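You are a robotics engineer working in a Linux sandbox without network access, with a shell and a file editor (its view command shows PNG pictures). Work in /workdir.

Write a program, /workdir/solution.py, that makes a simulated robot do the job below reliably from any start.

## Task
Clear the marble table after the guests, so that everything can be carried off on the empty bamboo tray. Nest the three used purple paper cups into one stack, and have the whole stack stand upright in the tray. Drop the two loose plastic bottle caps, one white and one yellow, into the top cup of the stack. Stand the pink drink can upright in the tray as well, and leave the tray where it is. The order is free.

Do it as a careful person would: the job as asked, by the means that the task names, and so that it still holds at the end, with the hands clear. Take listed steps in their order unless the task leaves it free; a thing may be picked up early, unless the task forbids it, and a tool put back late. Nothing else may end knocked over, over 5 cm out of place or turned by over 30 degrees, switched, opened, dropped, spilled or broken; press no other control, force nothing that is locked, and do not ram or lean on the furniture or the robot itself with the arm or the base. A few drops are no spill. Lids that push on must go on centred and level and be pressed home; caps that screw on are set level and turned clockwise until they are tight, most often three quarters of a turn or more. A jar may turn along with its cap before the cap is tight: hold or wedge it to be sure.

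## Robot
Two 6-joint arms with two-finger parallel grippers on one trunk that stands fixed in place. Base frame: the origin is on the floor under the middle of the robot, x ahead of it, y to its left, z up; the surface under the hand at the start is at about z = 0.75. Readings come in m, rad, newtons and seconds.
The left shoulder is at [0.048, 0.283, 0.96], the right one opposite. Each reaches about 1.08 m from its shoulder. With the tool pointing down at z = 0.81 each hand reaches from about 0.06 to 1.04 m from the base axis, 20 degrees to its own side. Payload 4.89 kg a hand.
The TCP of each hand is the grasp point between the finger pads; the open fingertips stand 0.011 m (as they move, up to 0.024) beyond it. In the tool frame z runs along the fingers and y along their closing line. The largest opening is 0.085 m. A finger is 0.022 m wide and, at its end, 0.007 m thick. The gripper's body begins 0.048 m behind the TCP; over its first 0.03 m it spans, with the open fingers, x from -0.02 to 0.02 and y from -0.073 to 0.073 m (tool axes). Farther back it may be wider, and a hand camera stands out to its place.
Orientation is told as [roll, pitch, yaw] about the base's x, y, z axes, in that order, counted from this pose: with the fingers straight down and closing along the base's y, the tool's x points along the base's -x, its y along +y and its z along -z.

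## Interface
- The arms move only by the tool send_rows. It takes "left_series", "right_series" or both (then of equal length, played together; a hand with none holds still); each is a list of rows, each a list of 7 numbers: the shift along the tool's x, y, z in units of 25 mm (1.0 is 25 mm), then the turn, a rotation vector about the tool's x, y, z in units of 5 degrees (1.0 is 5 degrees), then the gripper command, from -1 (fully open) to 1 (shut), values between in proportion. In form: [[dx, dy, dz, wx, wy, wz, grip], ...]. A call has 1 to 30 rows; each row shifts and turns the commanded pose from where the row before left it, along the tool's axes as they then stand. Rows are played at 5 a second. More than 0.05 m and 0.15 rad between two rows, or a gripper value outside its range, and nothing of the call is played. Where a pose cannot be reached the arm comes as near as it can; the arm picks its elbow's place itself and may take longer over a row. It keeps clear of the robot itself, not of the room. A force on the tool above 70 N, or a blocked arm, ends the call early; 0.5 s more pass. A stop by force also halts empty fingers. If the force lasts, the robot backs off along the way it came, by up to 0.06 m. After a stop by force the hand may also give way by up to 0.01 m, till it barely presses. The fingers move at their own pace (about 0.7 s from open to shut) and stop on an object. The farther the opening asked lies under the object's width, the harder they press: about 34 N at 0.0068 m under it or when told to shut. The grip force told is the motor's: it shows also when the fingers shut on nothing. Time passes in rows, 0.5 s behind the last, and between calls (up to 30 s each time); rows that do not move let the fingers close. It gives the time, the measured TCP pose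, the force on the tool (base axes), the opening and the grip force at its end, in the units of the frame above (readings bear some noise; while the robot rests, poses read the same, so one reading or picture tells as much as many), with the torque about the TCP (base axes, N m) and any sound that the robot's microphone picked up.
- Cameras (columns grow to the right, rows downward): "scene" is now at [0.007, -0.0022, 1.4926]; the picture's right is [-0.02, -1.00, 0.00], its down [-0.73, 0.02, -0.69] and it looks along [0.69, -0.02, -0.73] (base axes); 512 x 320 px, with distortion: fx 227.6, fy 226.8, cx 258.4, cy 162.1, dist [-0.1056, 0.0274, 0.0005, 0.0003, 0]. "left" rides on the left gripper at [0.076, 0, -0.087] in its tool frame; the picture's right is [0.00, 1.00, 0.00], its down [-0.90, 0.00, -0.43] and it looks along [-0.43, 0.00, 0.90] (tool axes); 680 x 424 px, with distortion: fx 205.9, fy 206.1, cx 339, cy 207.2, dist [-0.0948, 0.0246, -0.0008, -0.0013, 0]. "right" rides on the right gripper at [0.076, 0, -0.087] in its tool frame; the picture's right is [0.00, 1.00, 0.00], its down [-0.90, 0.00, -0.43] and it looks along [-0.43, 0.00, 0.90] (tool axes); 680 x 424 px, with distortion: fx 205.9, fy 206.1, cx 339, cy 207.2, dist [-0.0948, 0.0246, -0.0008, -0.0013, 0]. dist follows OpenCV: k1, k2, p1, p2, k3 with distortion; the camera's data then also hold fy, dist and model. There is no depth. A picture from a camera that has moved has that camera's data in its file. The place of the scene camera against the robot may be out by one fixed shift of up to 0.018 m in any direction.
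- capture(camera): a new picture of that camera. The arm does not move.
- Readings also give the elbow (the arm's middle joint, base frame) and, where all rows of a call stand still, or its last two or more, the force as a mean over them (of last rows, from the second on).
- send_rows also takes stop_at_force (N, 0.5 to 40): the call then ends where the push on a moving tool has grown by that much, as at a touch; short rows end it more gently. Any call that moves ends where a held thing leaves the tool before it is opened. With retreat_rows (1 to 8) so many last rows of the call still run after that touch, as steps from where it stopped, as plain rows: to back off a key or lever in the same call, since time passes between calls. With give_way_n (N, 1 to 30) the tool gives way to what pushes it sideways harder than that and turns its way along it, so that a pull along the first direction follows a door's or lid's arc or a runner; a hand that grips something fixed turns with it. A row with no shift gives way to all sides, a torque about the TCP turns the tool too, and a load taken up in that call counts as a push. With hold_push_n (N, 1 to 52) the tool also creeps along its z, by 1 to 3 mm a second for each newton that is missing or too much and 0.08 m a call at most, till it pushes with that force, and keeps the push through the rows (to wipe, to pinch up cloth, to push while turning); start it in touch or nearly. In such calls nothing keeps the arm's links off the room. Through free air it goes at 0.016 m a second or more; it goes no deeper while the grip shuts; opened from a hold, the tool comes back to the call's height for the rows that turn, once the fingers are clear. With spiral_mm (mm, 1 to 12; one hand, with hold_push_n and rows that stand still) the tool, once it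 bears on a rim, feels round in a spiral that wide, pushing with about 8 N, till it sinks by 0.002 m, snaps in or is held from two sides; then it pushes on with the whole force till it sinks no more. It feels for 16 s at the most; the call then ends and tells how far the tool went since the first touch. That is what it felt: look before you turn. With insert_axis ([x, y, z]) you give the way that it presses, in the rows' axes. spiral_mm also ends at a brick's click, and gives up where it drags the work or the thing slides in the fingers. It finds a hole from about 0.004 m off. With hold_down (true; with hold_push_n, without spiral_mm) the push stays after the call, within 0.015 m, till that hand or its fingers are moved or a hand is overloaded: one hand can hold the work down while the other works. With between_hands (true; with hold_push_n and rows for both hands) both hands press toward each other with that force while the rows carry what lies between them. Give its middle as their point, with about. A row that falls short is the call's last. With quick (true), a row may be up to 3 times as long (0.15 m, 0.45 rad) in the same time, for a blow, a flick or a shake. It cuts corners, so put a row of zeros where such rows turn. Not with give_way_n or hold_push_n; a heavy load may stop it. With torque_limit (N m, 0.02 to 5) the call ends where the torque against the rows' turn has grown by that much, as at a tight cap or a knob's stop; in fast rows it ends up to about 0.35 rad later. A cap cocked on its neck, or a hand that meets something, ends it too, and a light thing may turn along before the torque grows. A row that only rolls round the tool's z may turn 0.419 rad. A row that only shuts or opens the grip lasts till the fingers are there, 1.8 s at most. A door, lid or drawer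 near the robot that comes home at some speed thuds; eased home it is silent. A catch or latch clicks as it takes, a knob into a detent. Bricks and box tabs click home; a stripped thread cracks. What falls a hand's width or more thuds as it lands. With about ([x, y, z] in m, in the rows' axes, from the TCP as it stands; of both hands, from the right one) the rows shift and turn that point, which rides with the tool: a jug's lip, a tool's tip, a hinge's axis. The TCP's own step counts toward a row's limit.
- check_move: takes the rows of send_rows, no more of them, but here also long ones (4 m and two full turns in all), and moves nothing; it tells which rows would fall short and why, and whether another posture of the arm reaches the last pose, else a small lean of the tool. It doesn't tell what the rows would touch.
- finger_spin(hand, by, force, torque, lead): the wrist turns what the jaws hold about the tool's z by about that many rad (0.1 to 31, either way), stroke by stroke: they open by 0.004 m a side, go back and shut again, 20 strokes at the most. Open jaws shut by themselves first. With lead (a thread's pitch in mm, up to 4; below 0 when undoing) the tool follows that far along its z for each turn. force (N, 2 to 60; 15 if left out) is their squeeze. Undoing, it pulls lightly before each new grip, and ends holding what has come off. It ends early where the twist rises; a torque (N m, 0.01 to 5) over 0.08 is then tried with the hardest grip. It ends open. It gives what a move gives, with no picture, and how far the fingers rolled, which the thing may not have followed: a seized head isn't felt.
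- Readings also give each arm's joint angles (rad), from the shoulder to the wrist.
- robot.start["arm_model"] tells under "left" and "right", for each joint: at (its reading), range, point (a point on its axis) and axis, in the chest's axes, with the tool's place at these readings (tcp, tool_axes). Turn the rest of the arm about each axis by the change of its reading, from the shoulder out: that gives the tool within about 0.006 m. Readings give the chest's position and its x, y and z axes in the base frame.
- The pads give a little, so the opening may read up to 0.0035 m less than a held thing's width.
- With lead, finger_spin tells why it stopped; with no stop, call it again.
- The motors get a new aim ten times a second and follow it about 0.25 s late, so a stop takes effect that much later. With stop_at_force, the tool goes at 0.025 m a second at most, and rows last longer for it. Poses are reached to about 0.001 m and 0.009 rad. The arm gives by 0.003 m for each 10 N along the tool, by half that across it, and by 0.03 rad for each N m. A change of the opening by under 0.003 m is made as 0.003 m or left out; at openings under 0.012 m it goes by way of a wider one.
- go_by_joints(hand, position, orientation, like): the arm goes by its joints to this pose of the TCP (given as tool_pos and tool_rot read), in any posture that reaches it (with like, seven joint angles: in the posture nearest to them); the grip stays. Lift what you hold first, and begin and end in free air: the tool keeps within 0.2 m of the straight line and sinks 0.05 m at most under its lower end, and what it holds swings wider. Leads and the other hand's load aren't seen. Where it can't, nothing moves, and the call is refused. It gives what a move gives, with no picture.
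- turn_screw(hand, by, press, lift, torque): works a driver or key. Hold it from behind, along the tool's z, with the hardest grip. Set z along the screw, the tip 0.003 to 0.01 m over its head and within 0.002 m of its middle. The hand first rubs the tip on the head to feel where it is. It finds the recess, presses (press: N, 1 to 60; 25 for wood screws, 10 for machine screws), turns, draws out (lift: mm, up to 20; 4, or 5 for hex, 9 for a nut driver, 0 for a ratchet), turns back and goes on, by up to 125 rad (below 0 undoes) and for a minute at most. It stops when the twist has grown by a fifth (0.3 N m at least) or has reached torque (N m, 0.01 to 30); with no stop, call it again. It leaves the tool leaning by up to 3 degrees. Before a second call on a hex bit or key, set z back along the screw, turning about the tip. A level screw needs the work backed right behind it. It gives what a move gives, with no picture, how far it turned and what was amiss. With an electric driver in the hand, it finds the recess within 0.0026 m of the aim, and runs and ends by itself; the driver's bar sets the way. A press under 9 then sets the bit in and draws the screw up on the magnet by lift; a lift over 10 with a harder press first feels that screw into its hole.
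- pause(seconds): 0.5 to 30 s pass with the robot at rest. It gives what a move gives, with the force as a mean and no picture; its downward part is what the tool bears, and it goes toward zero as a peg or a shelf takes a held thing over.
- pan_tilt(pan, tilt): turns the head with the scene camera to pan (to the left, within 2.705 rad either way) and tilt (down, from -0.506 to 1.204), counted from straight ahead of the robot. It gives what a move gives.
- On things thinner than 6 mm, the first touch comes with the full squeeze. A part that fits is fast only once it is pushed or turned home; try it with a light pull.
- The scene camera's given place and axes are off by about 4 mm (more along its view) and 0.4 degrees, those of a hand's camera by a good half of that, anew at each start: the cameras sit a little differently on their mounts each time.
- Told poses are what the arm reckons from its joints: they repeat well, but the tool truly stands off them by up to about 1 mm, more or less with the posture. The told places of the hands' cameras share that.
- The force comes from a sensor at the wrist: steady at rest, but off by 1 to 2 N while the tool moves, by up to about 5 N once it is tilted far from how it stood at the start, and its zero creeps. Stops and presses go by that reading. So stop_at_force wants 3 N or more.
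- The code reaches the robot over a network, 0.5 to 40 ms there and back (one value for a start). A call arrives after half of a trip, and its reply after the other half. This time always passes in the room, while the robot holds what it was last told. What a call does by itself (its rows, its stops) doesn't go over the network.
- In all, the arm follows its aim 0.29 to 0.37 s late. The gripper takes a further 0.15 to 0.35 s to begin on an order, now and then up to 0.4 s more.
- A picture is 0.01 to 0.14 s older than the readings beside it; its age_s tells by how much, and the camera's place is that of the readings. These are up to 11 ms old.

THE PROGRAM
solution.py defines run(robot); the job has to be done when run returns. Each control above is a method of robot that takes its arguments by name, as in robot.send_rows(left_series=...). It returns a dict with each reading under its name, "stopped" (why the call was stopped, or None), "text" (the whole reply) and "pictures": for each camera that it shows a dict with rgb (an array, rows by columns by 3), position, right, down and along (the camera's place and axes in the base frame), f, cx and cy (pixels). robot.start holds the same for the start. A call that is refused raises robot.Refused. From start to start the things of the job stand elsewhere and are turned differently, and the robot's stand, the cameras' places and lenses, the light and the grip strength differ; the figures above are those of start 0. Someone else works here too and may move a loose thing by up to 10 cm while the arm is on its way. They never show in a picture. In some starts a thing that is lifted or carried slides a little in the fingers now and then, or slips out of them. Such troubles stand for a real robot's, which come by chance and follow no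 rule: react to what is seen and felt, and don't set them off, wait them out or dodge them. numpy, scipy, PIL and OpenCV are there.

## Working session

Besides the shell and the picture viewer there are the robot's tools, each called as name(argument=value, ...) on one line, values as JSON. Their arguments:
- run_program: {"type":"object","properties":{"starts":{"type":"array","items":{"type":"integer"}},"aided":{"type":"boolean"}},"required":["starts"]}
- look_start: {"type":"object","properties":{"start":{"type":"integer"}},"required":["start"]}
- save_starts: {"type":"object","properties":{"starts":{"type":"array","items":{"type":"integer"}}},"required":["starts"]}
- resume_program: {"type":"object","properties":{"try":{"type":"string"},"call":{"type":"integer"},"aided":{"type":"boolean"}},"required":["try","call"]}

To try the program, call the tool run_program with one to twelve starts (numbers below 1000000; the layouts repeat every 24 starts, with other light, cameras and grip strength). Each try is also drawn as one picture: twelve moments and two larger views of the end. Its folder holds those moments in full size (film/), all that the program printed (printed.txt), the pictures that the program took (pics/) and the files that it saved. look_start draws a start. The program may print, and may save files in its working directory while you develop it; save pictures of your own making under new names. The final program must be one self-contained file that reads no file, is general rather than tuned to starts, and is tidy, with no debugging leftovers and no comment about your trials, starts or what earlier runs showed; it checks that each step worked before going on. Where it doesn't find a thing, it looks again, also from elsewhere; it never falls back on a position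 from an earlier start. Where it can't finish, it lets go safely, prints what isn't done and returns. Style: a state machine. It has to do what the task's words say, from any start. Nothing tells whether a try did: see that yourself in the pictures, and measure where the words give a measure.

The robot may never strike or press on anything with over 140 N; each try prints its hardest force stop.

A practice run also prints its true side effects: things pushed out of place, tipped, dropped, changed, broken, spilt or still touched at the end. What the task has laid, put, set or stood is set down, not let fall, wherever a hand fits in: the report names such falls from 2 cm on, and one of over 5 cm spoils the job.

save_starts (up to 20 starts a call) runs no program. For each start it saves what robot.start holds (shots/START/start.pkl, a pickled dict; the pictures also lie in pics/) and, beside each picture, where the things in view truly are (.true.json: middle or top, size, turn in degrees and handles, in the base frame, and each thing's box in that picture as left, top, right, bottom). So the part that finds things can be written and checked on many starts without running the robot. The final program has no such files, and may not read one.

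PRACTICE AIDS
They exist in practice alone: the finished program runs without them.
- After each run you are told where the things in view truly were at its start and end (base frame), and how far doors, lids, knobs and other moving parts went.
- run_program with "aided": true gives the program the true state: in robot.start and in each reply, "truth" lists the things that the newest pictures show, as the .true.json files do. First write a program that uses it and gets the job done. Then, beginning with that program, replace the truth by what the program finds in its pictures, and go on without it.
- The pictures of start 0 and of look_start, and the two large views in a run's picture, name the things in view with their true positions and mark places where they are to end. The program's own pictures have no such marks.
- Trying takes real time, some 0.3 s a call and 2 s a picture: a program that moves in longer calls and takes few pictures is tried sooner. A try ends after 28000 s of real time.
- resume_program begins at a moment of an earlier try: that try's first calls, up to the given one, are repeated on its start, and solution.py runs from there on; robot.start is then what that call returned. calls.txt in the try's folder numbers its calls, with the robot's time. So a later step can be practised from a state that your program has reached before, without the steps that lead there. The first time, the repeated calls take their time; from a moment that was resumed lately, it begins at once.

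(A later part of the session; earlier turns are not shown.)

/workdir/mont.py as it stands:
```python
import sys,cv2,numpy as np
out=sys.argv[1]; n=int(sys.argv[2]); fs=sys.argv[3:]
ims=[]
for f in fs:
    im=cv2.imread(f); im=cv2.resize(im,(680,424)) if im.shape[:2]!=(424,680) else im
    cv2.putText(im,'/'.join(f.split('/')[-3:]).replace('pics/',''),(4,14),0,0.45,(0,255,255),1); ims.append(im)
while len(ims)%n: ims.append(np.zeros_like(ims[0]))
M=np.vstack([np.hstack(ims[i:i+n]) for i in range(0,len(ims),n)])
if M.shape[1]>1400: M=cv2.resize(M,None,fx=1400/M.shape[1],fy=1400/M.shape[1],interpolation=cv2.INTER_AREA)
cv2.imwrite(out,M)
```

run_program(starts=[3,7], aided=true)

```text
start 3: the program ran to its end; ended at 329 s after 259 calls; force stops 0; side effects: none; picture: runs/009_start3/film.png
truly, at the start (base frame, m): used paper cup middle [0.694, 0.217, 0.827], turned -68.0 degrees; cup near top [0.656, -0.196, 0.759], turned 72.0 degrees; used paper cup middle [0.591, -0.338, 0.827], turned -152.0 degrees; cup far top [0.694, 0.217, 0.759], turned -68.0 degrees; used paper cup middle [0.656, -0.196, 0.827], turned 72.0 degrees; bamboo tray top [0.965, 0.105, 0.756], turned 50.0 degrees; lid middle [0.496, -0.35, 0.757], turned -90.0 degrees; cup right top [0.591, -0.338, 0.759], turned -152.0 degrees; lid middle [0.516, 0.09, 0.757], turned -90.0 degrees; drink can middle [0.508, 0.248, 0.807], turned 51.0 degrees
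truly, at the end (base frame, m): used paper cup middle [0.978, 0.171, 0.86], turned -53.0 degrees; cup near top [0.978, 0.171, 0.765], turned 72.0 degrees; used paper cup middle [0.978, 0.171, 0.847], turned -126.0 degrees; cup far top [0.978, 0.171, 0.792], turned -53.0 degrees; used paper cup middle [0.978, 0.171, 0.833], turned 72.0 degrees; bamboo tray top [0.965, 0.105, 0.756], turned 50.0 degrees; cup right top [0.978, 0.171, 0.778], turned -126.0 degrees; drink can middle [0.909, 0.084, 0.813], turned -7.0 degrees
['Setback: the cup is not where it was', 'Setback: the right arm stopped: stopped in row 3 (right hand): the held thing left the tool; the commanded pose is now the measured one', 'Done.']

start 7: the program ran to its end; ended at 402 s after 312 calls; force stops 1, the hardest at 80 N; side effects: none; picture: runs/009_start7/film.png
truly, at the start (base frame, m): used paper cup middle [0.724, 0.023, 0.827], turned -59.0 degrees; cup near top [0.673, -0.124, 0.759], turned -126.0 degrees; used paper cup middle [0.67, -0.33, 0.827], turned 15.0 degrees; cup far top [0.724, 0.023, 0.759], turned -59.0 degrees; used paper cup middle [0.673, -0.124, 0.827], turned -126.0 degrees; bamboo tray top [0.842, 0.23, 0.756], turned 179.0 degrees; lid middle [0.54, -0.338, 0.757], turned -90.0 degrees; cup right top [0.67, -0.33, 0.759], turned 15.0 degrees; lid middle [0.56, 0.102, 0.757], turned -90.0 degrees; drink can middle [0.611, 0.205, 0.807], turned 76.0 degrees; bamboo tray middle [0.842, 0.23, 0.763], turned -180.0 degrees
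truly, at the end (base frame, m): used paper cup middle [0.767, 0.258, 0.833], turned -27.0 degrees; cup near top [0.768, 0.259, 0.782], turned 93.0 degrees; used paper cup middle [0.768, 0.258, 0.864], turned -14.0 degrees; cup far top [0.767, 0.258, 0.765], turned -27.0 degrees; used paper cup middle [0.768, 0.258, 0.851], turned 93.0 degrees; bamboo tray top [0.842, 0.23, 0.756], turned 179.0 degrees; cup right top [0.768, 0.258, 0.796], turned -14.0 degrees; drink can middle [0.848, 0.199, 0.813], turned 31.0 degrees
['Setback: the right arm stopped: stopped in row 12 (right hand): the force on the tool passed its limit at 80 N (the readings are from after the stop); the commanded pose is now the measured one', 'Done.']
```

```bash
cd /workdir && cut -c1-330 runs/009_start3/out.txt | grep -v "check_hold.*[0-9]$" ; echo; cut -c1-400 runs/009_start7/out.txt | grep -B8 -A22 STOP; ls runs/009_start3; head -5 runs/009_start3/calls.txt
```

```text
  29.8 #16 begin (6.2s) ('cup', [0.655, -0.193, 0.828], 0)err[-1.0, 3.0, 1.0]/0 ('cup', [0.695, 0.219, 0.828], 0)err[1.0, 2.0, 1.0]/0 ('can', [0.507, 0.25, 0.808], 0)err[-1.0, 2.0, 0.0]/0 ('cup', [0.59, -0.336, 0.828], 0)err[-1.0, 2.0, 1.0]/0 ('yellow', [0.516, 0.091, 0.758], 0)err[-0.0, 1.0, 0.0]/0 ('white', [0.494, -0.348, 0.7
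  39.9 #21 survey (1.2s) ('cup', [0.591, -0.337, 0.828], 0)err[0.0, 1.0, 1.0]/0 ('cup', [0.656, -0.196, 0.828], 0)err[0.0, 0.0, 1.0]/0 ('cup', [0.695, 0.217, 0.828], 0)err[1.0, 0.0, 1.0]/0 ('can', [0.509, 0.249, 0.808], 0)err[1.0, 1.0, 0.0]/0 ('yellow', [0.516, 0.091, 0.758], 0)err[0.0, 1.0, 0.0]/0 ('white', [0.495, -0.348, 0.75
  39.9 #21 choose (0.0s) ('cup', [0.591, -0.337, 0.828], 0) right spin 0 flipped False cost 0.000
  49.9 #27 approach (0.2s) ('cup', [0.593, -0.338, 0.828], 0) err[2.0, 0.0, 1.0]/0
  53.2 #29 grasp (0.0s) ('cup', [0.593, -0.338, 0.852], 0) gap 0.0051 bite 0.022 err[2.0, 0.0, 25.0]/0
  53.2 #30 lay_route (0.0s) goal ('cup', [0.656, -0.196, 0.852], 0) room 0.030 legs 4
  59.6 #39 check_goal (0.2s) ('cup', [0.656, -0.196, 0.828], 0) -> carry
  62.4 #44 check_goal (0.2s) ('cup', [0.656, -0.196, 0.828], 0) -> lower
  67.8 #46 lower (0.0s) ('cup', [0.656, -0.196, 0.864], 0) gap 0.0051 bite 0.022 err[0.0, 0.0, 37.0]/0
  70.6 #48 let_go (0.0s) in set()
  75.5 #53 survey (0.9s) ('cupx2', [0.656, -0.194, 0.828], 0)err[-0.0, 2.0, 1.0]/0 ('cup', [0.695, 0.218, 0.828], 0)err[1.0, 1.0, 1.0]/0 ('can', [0.509, 0.249, 0.808], 0)err[1.0, 1.0, 0.0]/0 ('white', [0.495, -0.348, 0.758], 0)err[-1.0, 2.0, 0.0]/0 ('yellow', [0.516, 0.091, 0.758], 0)err[0.0, 1.0, 0.0]/0 ('tray', [0.965, 0.104],
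  75.5 #53 choose (0.0s) ('cup', [0.695, 0.218, 0.828], 0) left spin 0 flipped False cost 0.000
Setback: the cup is not where it was
  84.2 #59 recover (0.0s) 
  89.3 #64 survey (1.2s) ('cupx2', [0.656, -0.195, 0.828], 0)err[-0.0, 1.0, 1.0]/0 ('can', [0.508, 0.249, 0.808], 0)err[0.0, 1.0, 0.0]/0 ('cup', [0.678, 0.269, 0.828], 0)err[1.0, 1.0, 1.0]/0 ('white', [0.496, -0.348, 0.758], 0)err[-0.0, 2.0, 0.0]/0 ('yellow', [0.516, 0.091, 0.758], 0)err[0.0, 1.0, 0.0]/0 ('tray', [0.964, 0.105],
  89.3 #64 choose (0.0s) ('cup', [0.678, 0.269, 0.828], 0) left spin 0 flipped False cost 0.000
  99.4 #70 approach (0.2s) ('cup', [0.679, 0.268, 0.828], 0) err[2.0, -0.0, 1.0]/0
 102.5 #72 grasp (0.0s) ('cup', [0.679, 0.268, 0.853], 0) gap 0.0051 bite 0.022 err[2.0, -0.0, 26.0]/0
 102.5 #73 lay_route (0.0s) goal ('cup', [0.656, -0.195, 0.87], 0) room 0.030 legs 5
 112.6 #84 check_goal (0.3s) ('cupx2', [0.656, -0.195, 0.828], 0) -> carry
 115.5 #86 check_hold (0.3s) ('cup', [0.657, -0.194, 1.044], 1) gap 0.0048 bite 0.030 err[2.0, -0.0, 0.0]/0 CHANGED
 115.5 #86 lay_route (0.0s) goal ('cup', [0.656, -0.195, 0.878], 0) room 0.030 legs 2
 116.7 #91 check_goal (0.3s) ('cupx2', [0.656, -0.195, 0.828], 0) -> carry
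 118.1 #96 check_goal (0.2s) ('cupx2', [0.656, -0.195, 0.828], 0) -> lower
 123.4 #98 lower (0.0s) ('cup', [0.656, -0.195, 0.89], 0) gap 0.0048 bite 0.030 err[-0.0, 1.0, 46.0]/0
 126.5 #100 let_go (0.0s) in set()
 132.4 #105 survey (0.7s) ('cupx3', [0.655, -0.194, 0.828], 0)err[0.0, 1.0, 1.0]/0 ('can', [0.509, 0.249, 0.808], 0)err[1.0, 1.0, 0.0]/0 ('white', [0.496, -0.348, 0.758], 0)err[-0.0, 2.0, 0.0]/0 ('yellow', [0.516, 0.091, 0.758], 0)err[-0.0, 1.0, 0.0]/0 ('tray', [0.965, 0.105], 51) missing [] in set()
 132.4 #105 choose (0.0s) ('white', [0.496, -0.348, 0.758], 0) right spin 0 flipped False cost 0.000
 142.2 #111 approach (0.1s) ('white', [0.497, -0.35, 0.758], 0) err[1.0, 0.0, 0.0]/0
 145.3 #113 grasp (0.0s) ('white', [0.497, -0.35, 0.782], 0) gap 0.0405 bite 0.153 err[1.0, 0.0, 25.0]/0
 145.3 #113 lay_route (0.0s) goal ('cap', [0.655, -0.194, 0.952], 0) room 0.030 legs 4
 151.0 #119 check_goal (0.2s) ('cupx3', [0.655, -0.194, 0.828], 0) -> carry
 153.6 #123 check_goal (0.2s) ('cupx3', [0.655, -0.194, 0.828], 0) -> lower
 155.4 #124 lower (0.0s) ('white', [0.655, -0.194, 0.952], 0) gap 0.0405 bite 0.153 err[1.0, -0.0, -21.0]/0
 160.0 #128 let_go (0.1s) in {'white'}
 165.0 #133 survey (0.6s) ('cupx3', [0.655, -0.194, 0.827], 0)err[0.0, 1.0, 0.0]/0 ('can', [0.508, 0.249, 0.808], 0)err[0.0, 1.0, 0.0]/0 ('yellow', [0.516, 0.091, 0.758], 0)err[-0.0, 1.0, 0.0]/0 ('tray', [0.964, 0.104], 51) missing [] in {'white'}
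 165.0 #133 choose (0.0s) ('yellow', [0.516, 0.091, 0.758], 0) right spin 45 flipped False cost 0.000
 175.4 #139 approach (0.1s) ('yellow', [0.516, 0.09, 0.758], 0) err[-0.0, 0.0, 0.0]/0
 178.5 #141 grasp (0.0s) ('yellow', [0.516, 0.09, 0.782], 0) gap 0.0405 bite 0.153 err[-0.0, 0.0, 25.0]/0
 178.5 #141 lay_route (0.0s) goal ('cap', [0.655, -0.194, 0.952], 0) room 0.030 legs 5
 186.1 #148 check_goal (0.2s) ('cupx3', [0.655, -0.194, 0.827], 0) -> carry
 188.7 #152 check_goal (0.2s) ('cupx3', [0.655, -0.194, 0.827], 0) -> lower
 190.5 #153 lower (0.0s) ('yellow', [0.655, -0.194, 0.952], 0) gap 0.0399 bite 0.153 err[0.0, -0.0, -21.0]/0
 194.8 #157 let_go (0.1s) in {'yellow', 'white'}
 199.8 #162 survey (0.6s) ('cupx3', [0.655, -0.194, 0.827], 0)err[0.0, 1.0, 0.0]/0 ('can', [0.508, 0.249, 0.808], 0)err[0.0, 1.0, 0.0]/0 ('tray', [0.964, 0.104], 51) missing [] in {'white', 'yellow'}
 199.8 #162 choose (1.9s) ('can', [0.508, 0.249, 0.808], 0) right spin 45 flipped False cost 0.000
 213.1 #168 approach (0.1s) ('can', [0.509, 0.249, 0.808], 0) err[1.0, 1.0, 0.0]/0
 216.2 #170 grasp (0.0s) ('can', [0.509, 0.249, 0.832], 0) gap 0.0651 bite 0.088 err[1.0, 1.0, 25.0]/0
 216.2 #171 lay_route (0.9s) goal ('can', [0.897, 0.069, 0.814], 0) room 0.017 legs 5
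    STOP 172 send_rows stopped in row 3 (right hand): the held thing left the tool; the commanded pose is now the measured one |  z of: [2.967, -2.967] chest position: [-0.0, 0.0001, 0.9601] chest axes: [[1.0, 0.0, 0.0], [0.0, 1.0, 0.0], [0.0, 0.0, 1.0]] head pan, tilt: [0.051, 0.798] stopped in row 3 (right hand): the held thin
Setback: the right arm stopped: stopped in row 3 (right hand): the held thing left the tool; the commanded pose is now the measured one
 221.9 #174 recover (0.0s) 
 228.4 #179 survey (0.6s) ('cupx3', [0.655, -0.194, 0.828], 0)err[0.0, 1.0, 1.0]/0 ('can', [0.515, 0.249, 0.808], 0)err[1.0, 1.0, 0.0]/0 ('tray', [0.964, 0.104], 51) missing [] in {'white', 'yellow'}
 228.4 #179 choose (1.9s) ('can', [0.515, 0.249, 0.808], 0) right spin 45 flipped False cost 0.000
 241.7 #185 approach (0.1s) ('can', [0.515, 0.249, 0.808], 0) err[1.0, 1.0, 0.0]/0
 244.8 #187 grasp (0.0s) ('can', [0.515, 0.249, 0.832], 0) gap 0.0651 bite 0.088 err[1.0, 1.0, 25.0]/0
 244.8 #188 lay_route (0.9s) goal ('can', [0.91, 0.085, 0.814], 0) room 0.017 legs 5
 254.4 #199 check_goal (0.2s) ('tray', [0.964, 0.104], 51) -> carry
 255.7 #204 check_goal (0.2s) ('tray', [0.964, 0.104], 51) -> lower
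    STOP 205 send_rows stopped in row 19 (right hand): the force on the tool changed by as much as was asked; the commanded pose now lies on the row's line, as far along as the tool got | t axes: [[1.0, 0.0, -0.0001], [0.0, 1.0, 0.0], [0.0001, 0.0, 1.0]] head pan, tilt: [0.051, 0.798] stopped in row 19 (right hand): the force on
 260.8 #205 lower (0.0s) ('can', [0.91, 0.085, 0.855], 0) gap 0.0648 bite 0.088 err[2.0, -0.0, 0.0]/0
 264.1 #207 let_go (0.0s) in {'white', 'yellow'}
 270.6 #212 survey (0.5s) ('cupx3', [0.655, -0.194, 0.828], 0)err[0.0, 1.0, 1.0]/0 ('can', [0.909, 0.085, 0.814], 0)err[0.0, 1.0, 1.0]/0 ('tray', [0.964, 0.105], 51) missing [] in {'white', 'yellow'}
 270.6 #212 choose (0.2s) ('cupx3', [0.655, -0.194, 0.828], 0) left spin 315 flipped True cost 0.000
 289.0 #220 approach (0.2s) ('cupx3', [0.656, -0.194, 0.828], 0) err[1.0, 1.0, 1.0]/0
 291.9 #222 grasp (0.0s) ('cupx3', [0.656, -0.194, 0.853], 0) gap 0.0699 bite 0.110 err[1.0, 1.0, -4.0]/0
 291.9 #223 lay_route (0.1s) goal ('cupx3', [0.979, 0.17, 0.834], 0) room 0.024 legs 5
 302.8 #234 check_goal (0.2s) ('tray', [0.964, 0.105], 51) -> carry
 305.4 #236 check_hold (0.2s) ('cupx3', [0.981, 0.17, 0.881], 0) gap 0.0693 bite 0.116 err[0.0, -0.0, -1.0]/0 CHANGED
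 305.4 #236 lay_route (0.1s) goal ('cupx3', [0.979, 0.17, 0.834], 0) room 0.024 legs 2
 306.5 #241 check_goal (0.2s) ('tray', [0.964, 0.105], 51) -> carry
 307.9 #246 check_goal (0.3s) ('tray', [0.964, 0.105], 51) -> lower
    STOP 247 send_rows stopped in row 19 (left hand): the force on the tool changed by as much as was asked; the commanded pose now lies on the row's line, as far along as the tool got | 01] chest axes: [[1.0, 0.0, 0.0], [0.0, 1.0, 0.0], [0.0, 0.0, 1.0]] head pan, tilt: [0.051, 0.798] stopped in row 19 (left hand): the force on 
 313.4 #247 lower (0.0s) ('cupx3', [0.979, 0.17, 0.876], 0) gap 0.0693 bite 0.116 err[1.0, -1.0, -0.0]/0
 316.4 #249 let_go (0.0s) in {'white', 'yellow'}
 328.4 #256 survey (0.6s) ('can', [0.91, 0.085, 0.814], 0)err[1.0, 1.0, 1.0]/0 ('cupx3', [0.976, 0.172, 0.833], 0)err[-2.0, 1.0, 0.0]/0 ('tray', [0.964, 0.104], 50) missing [] in {'white', 'yellow'}
 328.4 #256 choose (0.0s) 
 328.4 #259 finish (0.1s) 
Done.

  52.6 #30 check_hold (0.2s) ('cup', [0.674, -0.123, 0.852], 0) gap 0.0053 bite 0.022 err[-0.0, -0.0, -1.0]/1
  52.6 #30 lay_route (0.0s) goal ('cup', [0.723, 0.023, 0.852], 0) room 0.030 legs 4
  54.2 #32 check_hold (0.2s) ('cup', [0.674, -0.123, 0.876], 0) gap 0.0053 bite 0.022 err[-0.0, -0.0, -0.0]/1
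  56.3 #34 check_hold (0.2s) ('cup', [0.683, -0.096, 0.875], 0) gap 0.0053 bite 0.022 err[1.0, 0.0, -1.0]/1
  58.8 #36 check_hold (0.2s) ('cup', [0.683, -0.096, 1.017], 0) gap 0.0036 bite 0.022 err[1.0, 86.0, 17.0]/61
  58.8 #39 check_goal (0.3s) ('cup', [0.723, 0.023, 0.828], 0) -> carry
  61.7 #41 check_hold (0.2s) ('cup', [0.723, 0.023, 1.018], 0) gap 0.0036 bite 0.022 err[1.0, 87.0, 17.0]/62
  61.7 #44 check_goal (0.3s) ('cup', [0.723, 0.023, 0.828], 0) -> lower
    STOP 45 send_rows stopped in row 12 (right hand): the force on the tool passed its limit at 80 N (the readings are from after the stop); the commanded pose is now the measured one | 1.0, 0.0], [0.0001, 0.0, 1.0]] head pan, tilt: [0.051, 0.801] stops so far: 1, the hardest at 80 N stopped in row 12 (right hand): the force on the tool passed its limit at 80 N (the readings are from after the sto
Setback: the right arm stopped: stopped in row 12 (right hand): the force on the tool passed its limit at 80 N (the readings are from after the stop); the commanded pose is now the measured one
  69.3 #47 recover (0.0s) 
  74.6 #52 survey (5.1s) ('cup', [0.669, -0.332, 0.828], 0)err[-0.0, 0.0, 1.0]/0 ('can', [0.61, 0.203, 0.808], 0)err[-1.0, -2.0, 0.0]/0 ('white', [0.539, -0.338, 0.758], 0)err[-1.0, 0.0, 0.0]/0 ('yellow', [0.559, 0.101, 0.758], 0)err[-1.0, -1.0, 0.0]/0 ('cup', [0.627, -0.196, 0.788], 84)err[-1.0, -2.0, 1.0]/84 ('cup', [0.764, -0.076, 0.788], 84)err[-1.0, -1.0, 2.0]/85 ('tray', [0.84, 0.229], 0) mi
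  74.6 #52 choose (0.0s) ('cup', [0.627, -0.196, 0.788], 84) right spin 0 flipped False cost 0.021
  90.0 #58 approach (0.2s) ('cup', [0.627, -0.194, 0.788], 84) err[-1.0, -0.0, 1.0]/84
  93.1 #60 grasp (0.0s) ('cup', [0.627, -0.194, 0.813], 84) gap 0.0069 bite 0.022 err[-1.0, -0.0, 26.0]/84
  93.1 #61 check_hold (0.2s) ('cup', [0.627, -0.194, 0.813], 84) gap 0.0069 bite 0.022 err[-1.0, 1.0, -1.0]/82
  93.1 #61 lay_route (0.0s) goal ('cup', [0.627, -0.194, 0.828], 0) room 0.030 legs 4
  95.0 #63 check_hold (0.3s) ('cup', [0.627, -0.194, 0.868], 84) gap 0.0069 bite 0.022 err[-1.0, 1.0, -2.0]/82
  97.7 #65 check_hold (0.3s) ('cup', [0.633, -0.176, 0.918], 40) gap 0.0069 bite 0.026 err[-0.0, 1.0, -1.0]/40 CHANGED
  97.7 #65 lay_route (0.0s) goal ('cup', [0.627, -0.194, 0.828], 0) room 0.030 legs 2
 100.5 #67 check_hold (0.3s) ('cup', [0.629, -0.189, 0.939], 0) gap 0.0069 bite 0.027 err[1.0, 2.0, 0.0]/0 CHANGED
 100.5 #67 lay_route (0.0s) goal ('cup', [0.627, -0.194, 0.828], 0) room 0.030 legs 2
 101.6 #69 check_hold (0.2s) ('cup', [0.627, -0.194, 0.939], 0) gap 0.0069 bite 0.027 err[-1.0, 1.0, 0.0]/0
 101.6 #72 check_goal (0.5s) ('tray', [0.84, 0.229], 0) -> carry
 104.3 #74 check_hold (0.3s) ('cup', [0.627, -0.194, 0.852], 0) gap 0.0069 bite 0.027 err[-1.0, 1.0, 1.0]/0
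 104.3 #77 check_goal (0.5s) ('tray', [0.84, 0.229], 0) -> lower
    STOP 78 send_rows stopped in row 12 (right hand): the force on the tool changed by as much as was asked; the commanded pose now lies on the row's line, as far along as the tool got | , 1.0, 0.0], [0.0, 0.0, 1.0]] head pan, tilt: [0.051, 0.801] stops so far: 1, the hardest at 80 N stopped in row 12 (right hand): the force on the tool changed by as much as was asked; the commanded pose now lies 
 108.4 #78 lower (0.0s) ('cup', [0.627, -0.194, 0.852], 0) gap 0.0069 bite 0.027 err[-1.0, 1.0, 1.0]/0
 111.4 #80 let_go (0.0s) in set()
 117.3 #85 survey (3.4s) ('cup', [0.628, -0.195, 0.828], 0)err[0.0, -0.0, 1.0]/0 ('cup', [0.669, -0.331, 0.828], 0)err[0.0, 1.0, 1.0]/0 ('can', [0.611, 0.204, 0.808], 0)err[-0.0, -1.0, 0.0]/0 ('white', [0.54, -0.338, 0.758], 0)err[-0.0, 0.0, 0.0]/0 ('yellow', [0.559, 0.101, 0.758], 0)err[-1.0, -1.0, 0.0]/0 ('cup', [0.765, -0.076, 0.788], 84)err[-0.0, -1.0, 2.0]/85 ('tray', [0.84, 0.229], 0) missin
 117.3 #85 choose (0.0s) ('cup', [0.765, -0.076, 0.788], 84) right spin 0 flipped False cost 0.021
 131.8 #91 approach (0.2s) ('cup', [0.765, -0.077, 0.788], 84) err[0.0, -2.0, 2.0]/85
 134.9 #93 grasp (0.0s) ('cup', [0.765, -0.077, 0.813], 84) gap 0.0069 bite 0.022 err[0.0, -2.0, 27.0]/85
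 134.9 #94 check_hold (0.2s) ('cup', [0.765, -0.077, 0.813], 84) gap 0.0069 bite 0.022 err[1.0, -2.0, 3.0]/85
 134.9 #94 lay_route (0.0s) goal ('cup', [0.765, -0.077, 0.828], 0) room 0.030 legs 4
 136.8 #96 check_hold (0.2s) ('cup', [0.765, -0.077, 0.868], 84) gap 0.0069 bite 0.022 err[0.0, -2.0, 2.0]/85
 139.9 #98 check_hold (0.2s) ('cup', [0.788, -0.085, 0.915], 44) gap 0.0069 bite 0.022 err[-1.0, -0.0, 3.0]/45
 143.0 #100 check_hold (0.3s) ('cup', [0.765, -0.077, 0.938], 0) gap 0.0069 bite 0.022 err[-2.0, 2.0, 3.0]/1
 143.0 #103 check_goal (0.2s) ('tray', [0.84, 0.229], 0) -> carry
 145.5 #105 check_hold (0.2s) ('cup', [0.765, -0.077, 0.852], 0) gap 0.0069 bite 0.022 err[-2.0, 1.0, 2.0]/1
 145.5 #108 check_goal (0.2s) ('tray', [0.84, 0.229], 0) -> lower
    STOP 109 send_rows stopped in row 12 (right hand): the force on the tool changed by as much as was asked; the commanded pose now lies on the row's line, as far along as the tool got | , 1.0, 0.0], [0.0, 0.0, 1.0]] head pan, tilt: [0.051, 0.801] stops so far: 1, the hardest at 80 N stopped in row 12 (right hand): the force on the tool changed by as much as was asked; the commanded pose now lies
 148.9 #109 lower (0.0s) ('cup', [0.765, -0.077, 0.852], 0) gap 0.0069 bite 0.022 err[-2.0, 1.0, 2.0]/1
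 152.0 #111 let_go (0.0s) in set()
 157.4 #116 survey (1.1s) ('cup', [0.628, -0.195, 0.828], 0)err[0.0, -0.0, 1.0]/0 ('cup', [0.669, -0.332, 0.828], 0)err[0.0, 0.0, 1.0]/0 ('can', [0.611, 0.203, 0.808], 0)err[-0.0, -2.0, 0.0]/0 ('cup', [0.765, -0.08, 0.828], 0)err[-1.0, -1.0, 1.0]/0 ('white', [0.539, -0.338, 0.758], 0)err[-1.0, 0.0, 0.0]/0 ('yellow', [0.559, 0.101, 0.758], 0)err[-1.0, -1.0, 0.0]/0 ('tray', [0.84, 0.228], 0) missing
 157.4 #116 choose (0.0s) ('cup', [0.628, -0.195, 0.828], 0) right spin 90 flipped False cost 0.000
 169.0 #122 approach (0.2s) ('cup', [0.628, -0.194, 0.828], 0) err[0.0, 1.0, 1.0]/0
 172.0 #124 grasp (0.0s) ('cup', [0.628, -0.194, 0.852], 0) gap 0.0053 bite 0.022 err[0.0, 1.0, 25.0]/0
 172.0 #125 check_hold (0.2s) ('cup', [0.628, -0.194, 0.852], 0) gap 0.0053 bite 0.022 err[0.0, 1.0, 0.0]/0
 172.0 #125 lay_route (0.0s) goal ('cup', [0.765, -0.08, 0.852], 0) room 0.030 legs 4
 173.6 #127 check_hold (0.2s) ('cup', [0.628, -0.194, 0.876], 0) gap 0.0053 bite 0.022 err[0.0, 1.0, 0.0]/0
 175.8 #129 check_hold (0.2s) ('cup', [0.669, -0.16, 0.876], 0) gap 0.0053 bite 0.022 err[-1.0, 0.0, -1.0]/0
 178.4 #131 check_hold (0.2s) ('cup', [0.669, -0.16, 1.017], 0) gap 0.0053 bite 0.022 err[0.0, 1.0, 0.0]/0
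 178.4 #134 check_goal (0.2s) ('cup', [0.765, -0.08, 0.828], 0) -> carry
 181.2 #136 check_hold (0.2s) ('cup', [0.765, -0.08, 1.018], 0) gap 0.0053 bite 0.022 err[0.0, 1.0, 1.0]/0
 181.2 #139 check_goal (0.2s) ('cup', [0.765, -0.08, 0.828], 0) -> lower
 186.5 #141 lower (0.0s) ('cup', [0.765, -0.08, 0.864], 0) gap 0.0053 bite 0.022 err[-1.0, -1.0, 37.0]/0
 189.4 #143 let_go (0.0s) in set()
 196.4 #148 survey (0.9s) ('cup', [0.67, -0.331, 0.828], 0)err[1.0, 1.0, 1.0]/0 ('can', [0.611, 0.204, 0.808], 0)err[-0.0, -1.0, 0.0]/0 ('cupx2', [0.764, -0.08, 0.828], 0)err[-2.0, -0.0, 1.0]/0 ('yellow', [0.559, 0.102, 0.758], 0)err[-1.0, -0.0, 0.0]/0 ('white', [0.54, -0.337, 0.758], 0)err[-0.0, 1.0, 0.0]/0 ('tray', [0.84, 0.229], 0) missing [] in set()
 196.4 #148 choose (0.0s) ('cup', [0.67, -0.331, 0.828], 0) right spin 14 flipped False cost 0.000
 206.4 #154 approach (0.2s) ('cup', [0.67, -0.332, 0.828], 0) err[1.0, 0.0, 1.0]/0
 209.4 #156 grasp (0.0s) ('cup', [0.67, -0.332, 0.853], 0) gap 0.0053 bite 0.022 err[1.0, 0.0, 26.0]/0
 209.4 #157 check_hold (0.2s) ('cup', [0.67, -0.332, 0.853], 0) gap 0.0053 bite 0.022 err[-0.0, 0.0, -0.0]/1
 209.4 #157 lay_route (0.0s) goal ('cup', [0.764, -0.08, 0.87], 0) room 0.030 legs 4
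--
 321.7 #250 check_hold (0.1s) ('can', [0.613, 0.207, 0.832], 0) gap 0.0653 bite 0.088 err[1.0, 2.0, 0.0]/0
 321.7 #250 lay_route (1.0s) goal ('can', [0.85, 0.199, 0.813], 0) room 0.017 legs 4
 324.1 #252 check_hold (0.1s) ('can', [0.613, 0.207, 0.855], 0) gap 0.0653 bite 0.088 err[2.0, 2.0, -1.0]/0
 326.3 #254 check_hold (0.1s) ('can', [0.732, 0.203, 0.856], 0) gap 0.0653 bite 0.088 err[3.0, 2.0, -0.0]/0
 328.5 #256 check_hold (0.1s) ('can', [0.85, 0.199, 0.856], 0) gap 0.0653 bite 0.088 err[3.0, 0.0, -0.0]/0
 328.5 #259 check_goal (0.2s) ('tray', [0.84, 0.229], 0) -> carry
 329.8 #261 check_hold (0.1s) ('can', [0.85, 0.199, 0.855], 0) gap 0.0653 bite 0.088 err[3.0, 0.0, -1.0]/0
 329.8 #264 check_goal (0.2s) ('tray', [0.84, 0.229], 0) -> lower
    STOP 265 send_rows stopped in row 19 (right hand): the force on the tool changed by as much as was asked; the commanded pose now lies on the row's line, as far along as the tool got | .0, 0.0], [0.0001, 0.0, 1.0]] head pan, tilt: [0.051, 0.801] stops so far: 1, the hardest at 80 N stopped in row 19 (right hand): the force on the tool changed by as much as was asked; the commanded pose now lies
 335.0 #265 lower (0.0s) ('can', [0.85, 0.199, 0.855], 0) gap 0.0653 bite 0.088 err[3.0, 0.0, 0.0]/0
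 338.0 #267 let_go (0.0s) in {'yellow', 'white'}
 345.3 #272 survey (0.8s) ('can', [0.848, 0.198, 0.814], 0)err[-0.0, -1.0, 1.0]/0 ('cupx3', [0.761, -0.08, 0.827], 0)err[-1.0, 0.0, 0.0]/0 ('tray', [0.84, 0.229], 0) missing [] in {'yellow', 'white'}
 345.3 #272 choose (0.2s) ('cupx3', [0.761, -0.08, 0.827], 0) right spin 14 flipped True cost 0.000
 362.7 #280 approach (0.3s) ('cupx3', [0.76, -0.082, 0.827], 0) err[-2.0, -2.0, 0.0]/0
 365.7 #282 grasp (0.0s) ('cupx3', [0.76, -0.082, 0.852], 0) gap 0.0709 bite 0.110 err[-2.0, -2.0, -6.0]/0
 365.7 #283 check_hold (0.3s) ('cupx3', [0.76, -0.082, 0.852], 0) gap 0.0709 bite 0.110 err[-3.0, -1.0, -1.0]/0
 365.7 #283 lay_route (0.1s) goal ('cupx3', [0.77, 0.259, 0.833], 0) room 0.023 legs 4
 368.4 #285 check_hold (0.4s) ('cupx3', [0.76, -0.082, 0.976], 0) gap 0.0709 bite 0.110 err[-3.0, -1.0, -0.0]/0
 371.4 #287 check_hold (0.4s) ('cupx3', [0.77, 0.089, 0.975], 0) gap 0.0709 bite 0.110 err[2.0, -0.0, -1.0]/0 CHANGED
 371.4 #287 lay_route (0.1s) goal ('cupx3', [0.77, 0.259, 0.833], 0) room 0.023 legs 3
 373.8 #289 check_hold (0.3s) ('cupx3', [0.77, 0.174, 0.975], 0) gap 0.0709 bite 0.110 err[2.0, -0.0, -1.0]/0
 375.9 #291 check_hold (0.4s) ('cupx3', [0.77, 0.259, 0.975], 0) gap 0.0709 bite 0.110 err[2.0, -0.0, -1.0]/0
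 375.9 #294 check_goal (0.4s) ('tray', [0.84, 0.229], 0) -> carry
 378.9 #296 check_hold (0.4s) ('cupx3', [0.77, 0.259, 0.876], 0) gap 0.0709 bite 0.110 err[1.0, -0.0, -0.0]/1
 378.9 #299 check_goal (0.3s) ('tray', [0.84, 0.229], 0) -> lower
 384.2 #300 lower (0.0s) ('cupx3', [0.77, 0.259, 0.876], 0) gap 0.0709 bite 0.110 err[1.0, -0.0, -0.0]/1
 387.3 #302 let_go (0.0s) in {'yellow', 'white'}
 401.0 #309 survey (0.7s) ('cupx3', [0.766, 0.257, 0.834], 0)err[-1.0, -1.0, 1.0]/0 ('can', [0.848, 0.198, 0.814], 0)err[0.0, -1.0, 1.0]/0 ('tray', [0.839, 0.229], 0) missing [] in {'yellow', 'white'}
 401.0 #309 choose (0.0s) 
 401.0 #312 finish (0.1s) 
Done.
calls.txt
film
film.png
log.json
out.txt
pics
printed.txt
solution.py
1 1.1 s pan_tilt
2 2.8 s send_rows
3 4.8 s send_rows
4 4.9 s capture
5 4.9 s capture
```

```bash
cd /workdir/runs/009_start7/pics && ls | grep png | sed -n 10,26p | tr '\n' ' '; python /workdir/mont.py /workdir/v/a.png 2 034_right.png 036_right.png 037_left.png 039_scene.png
```

```text
019_right.png 023_left.png 024_right.png 025_scene.png 029_right.png 031_right.png 036_right.png 038_right.png 041_right.png 043_right.png 044_left.png 045_right.png 046_scene.png 048_right.png 049_left.png 050_right.png 051_scene.png [ WARN:0@0.012] global loadsave.cpp:275 findDecoder imread_('034_right.png'): can't open/read file: check file path/integrity
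Traceback (most recent call last):
  File "/workdir/mont.py", line 5, in <module>
    im=cv2.imread(f); im=cv2.resize(im,(680,424)) if im.shape[:2]!=(424,680) else im
                                                     ^^^^^^^^
AttributeError: 'NoneType' object has no attribute 'shape'
```

View /workdir/v/a.png

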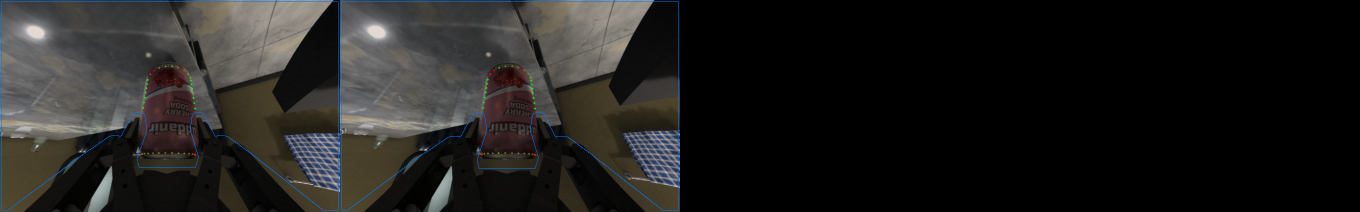

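```bash
cd /workdir/runs/009_start7/pics && python /workdir/mont.py /workdir/v/a.png 2 041_right.png 043_right.png 044_left.png 046_scene.png; sed -n 36,46p ../calls.txt
```

```text
36 58.8 s capture
37 59.1 s capture
38 59.1 s capture
39 59.2 s capture
40 61.7 s send_rows
41 61.7 s capture
42 62.0 s capture
43 62.0 s capture
44 62.1 s capture
45 65.4 s send_rows
46 67.5 s send_rows
```

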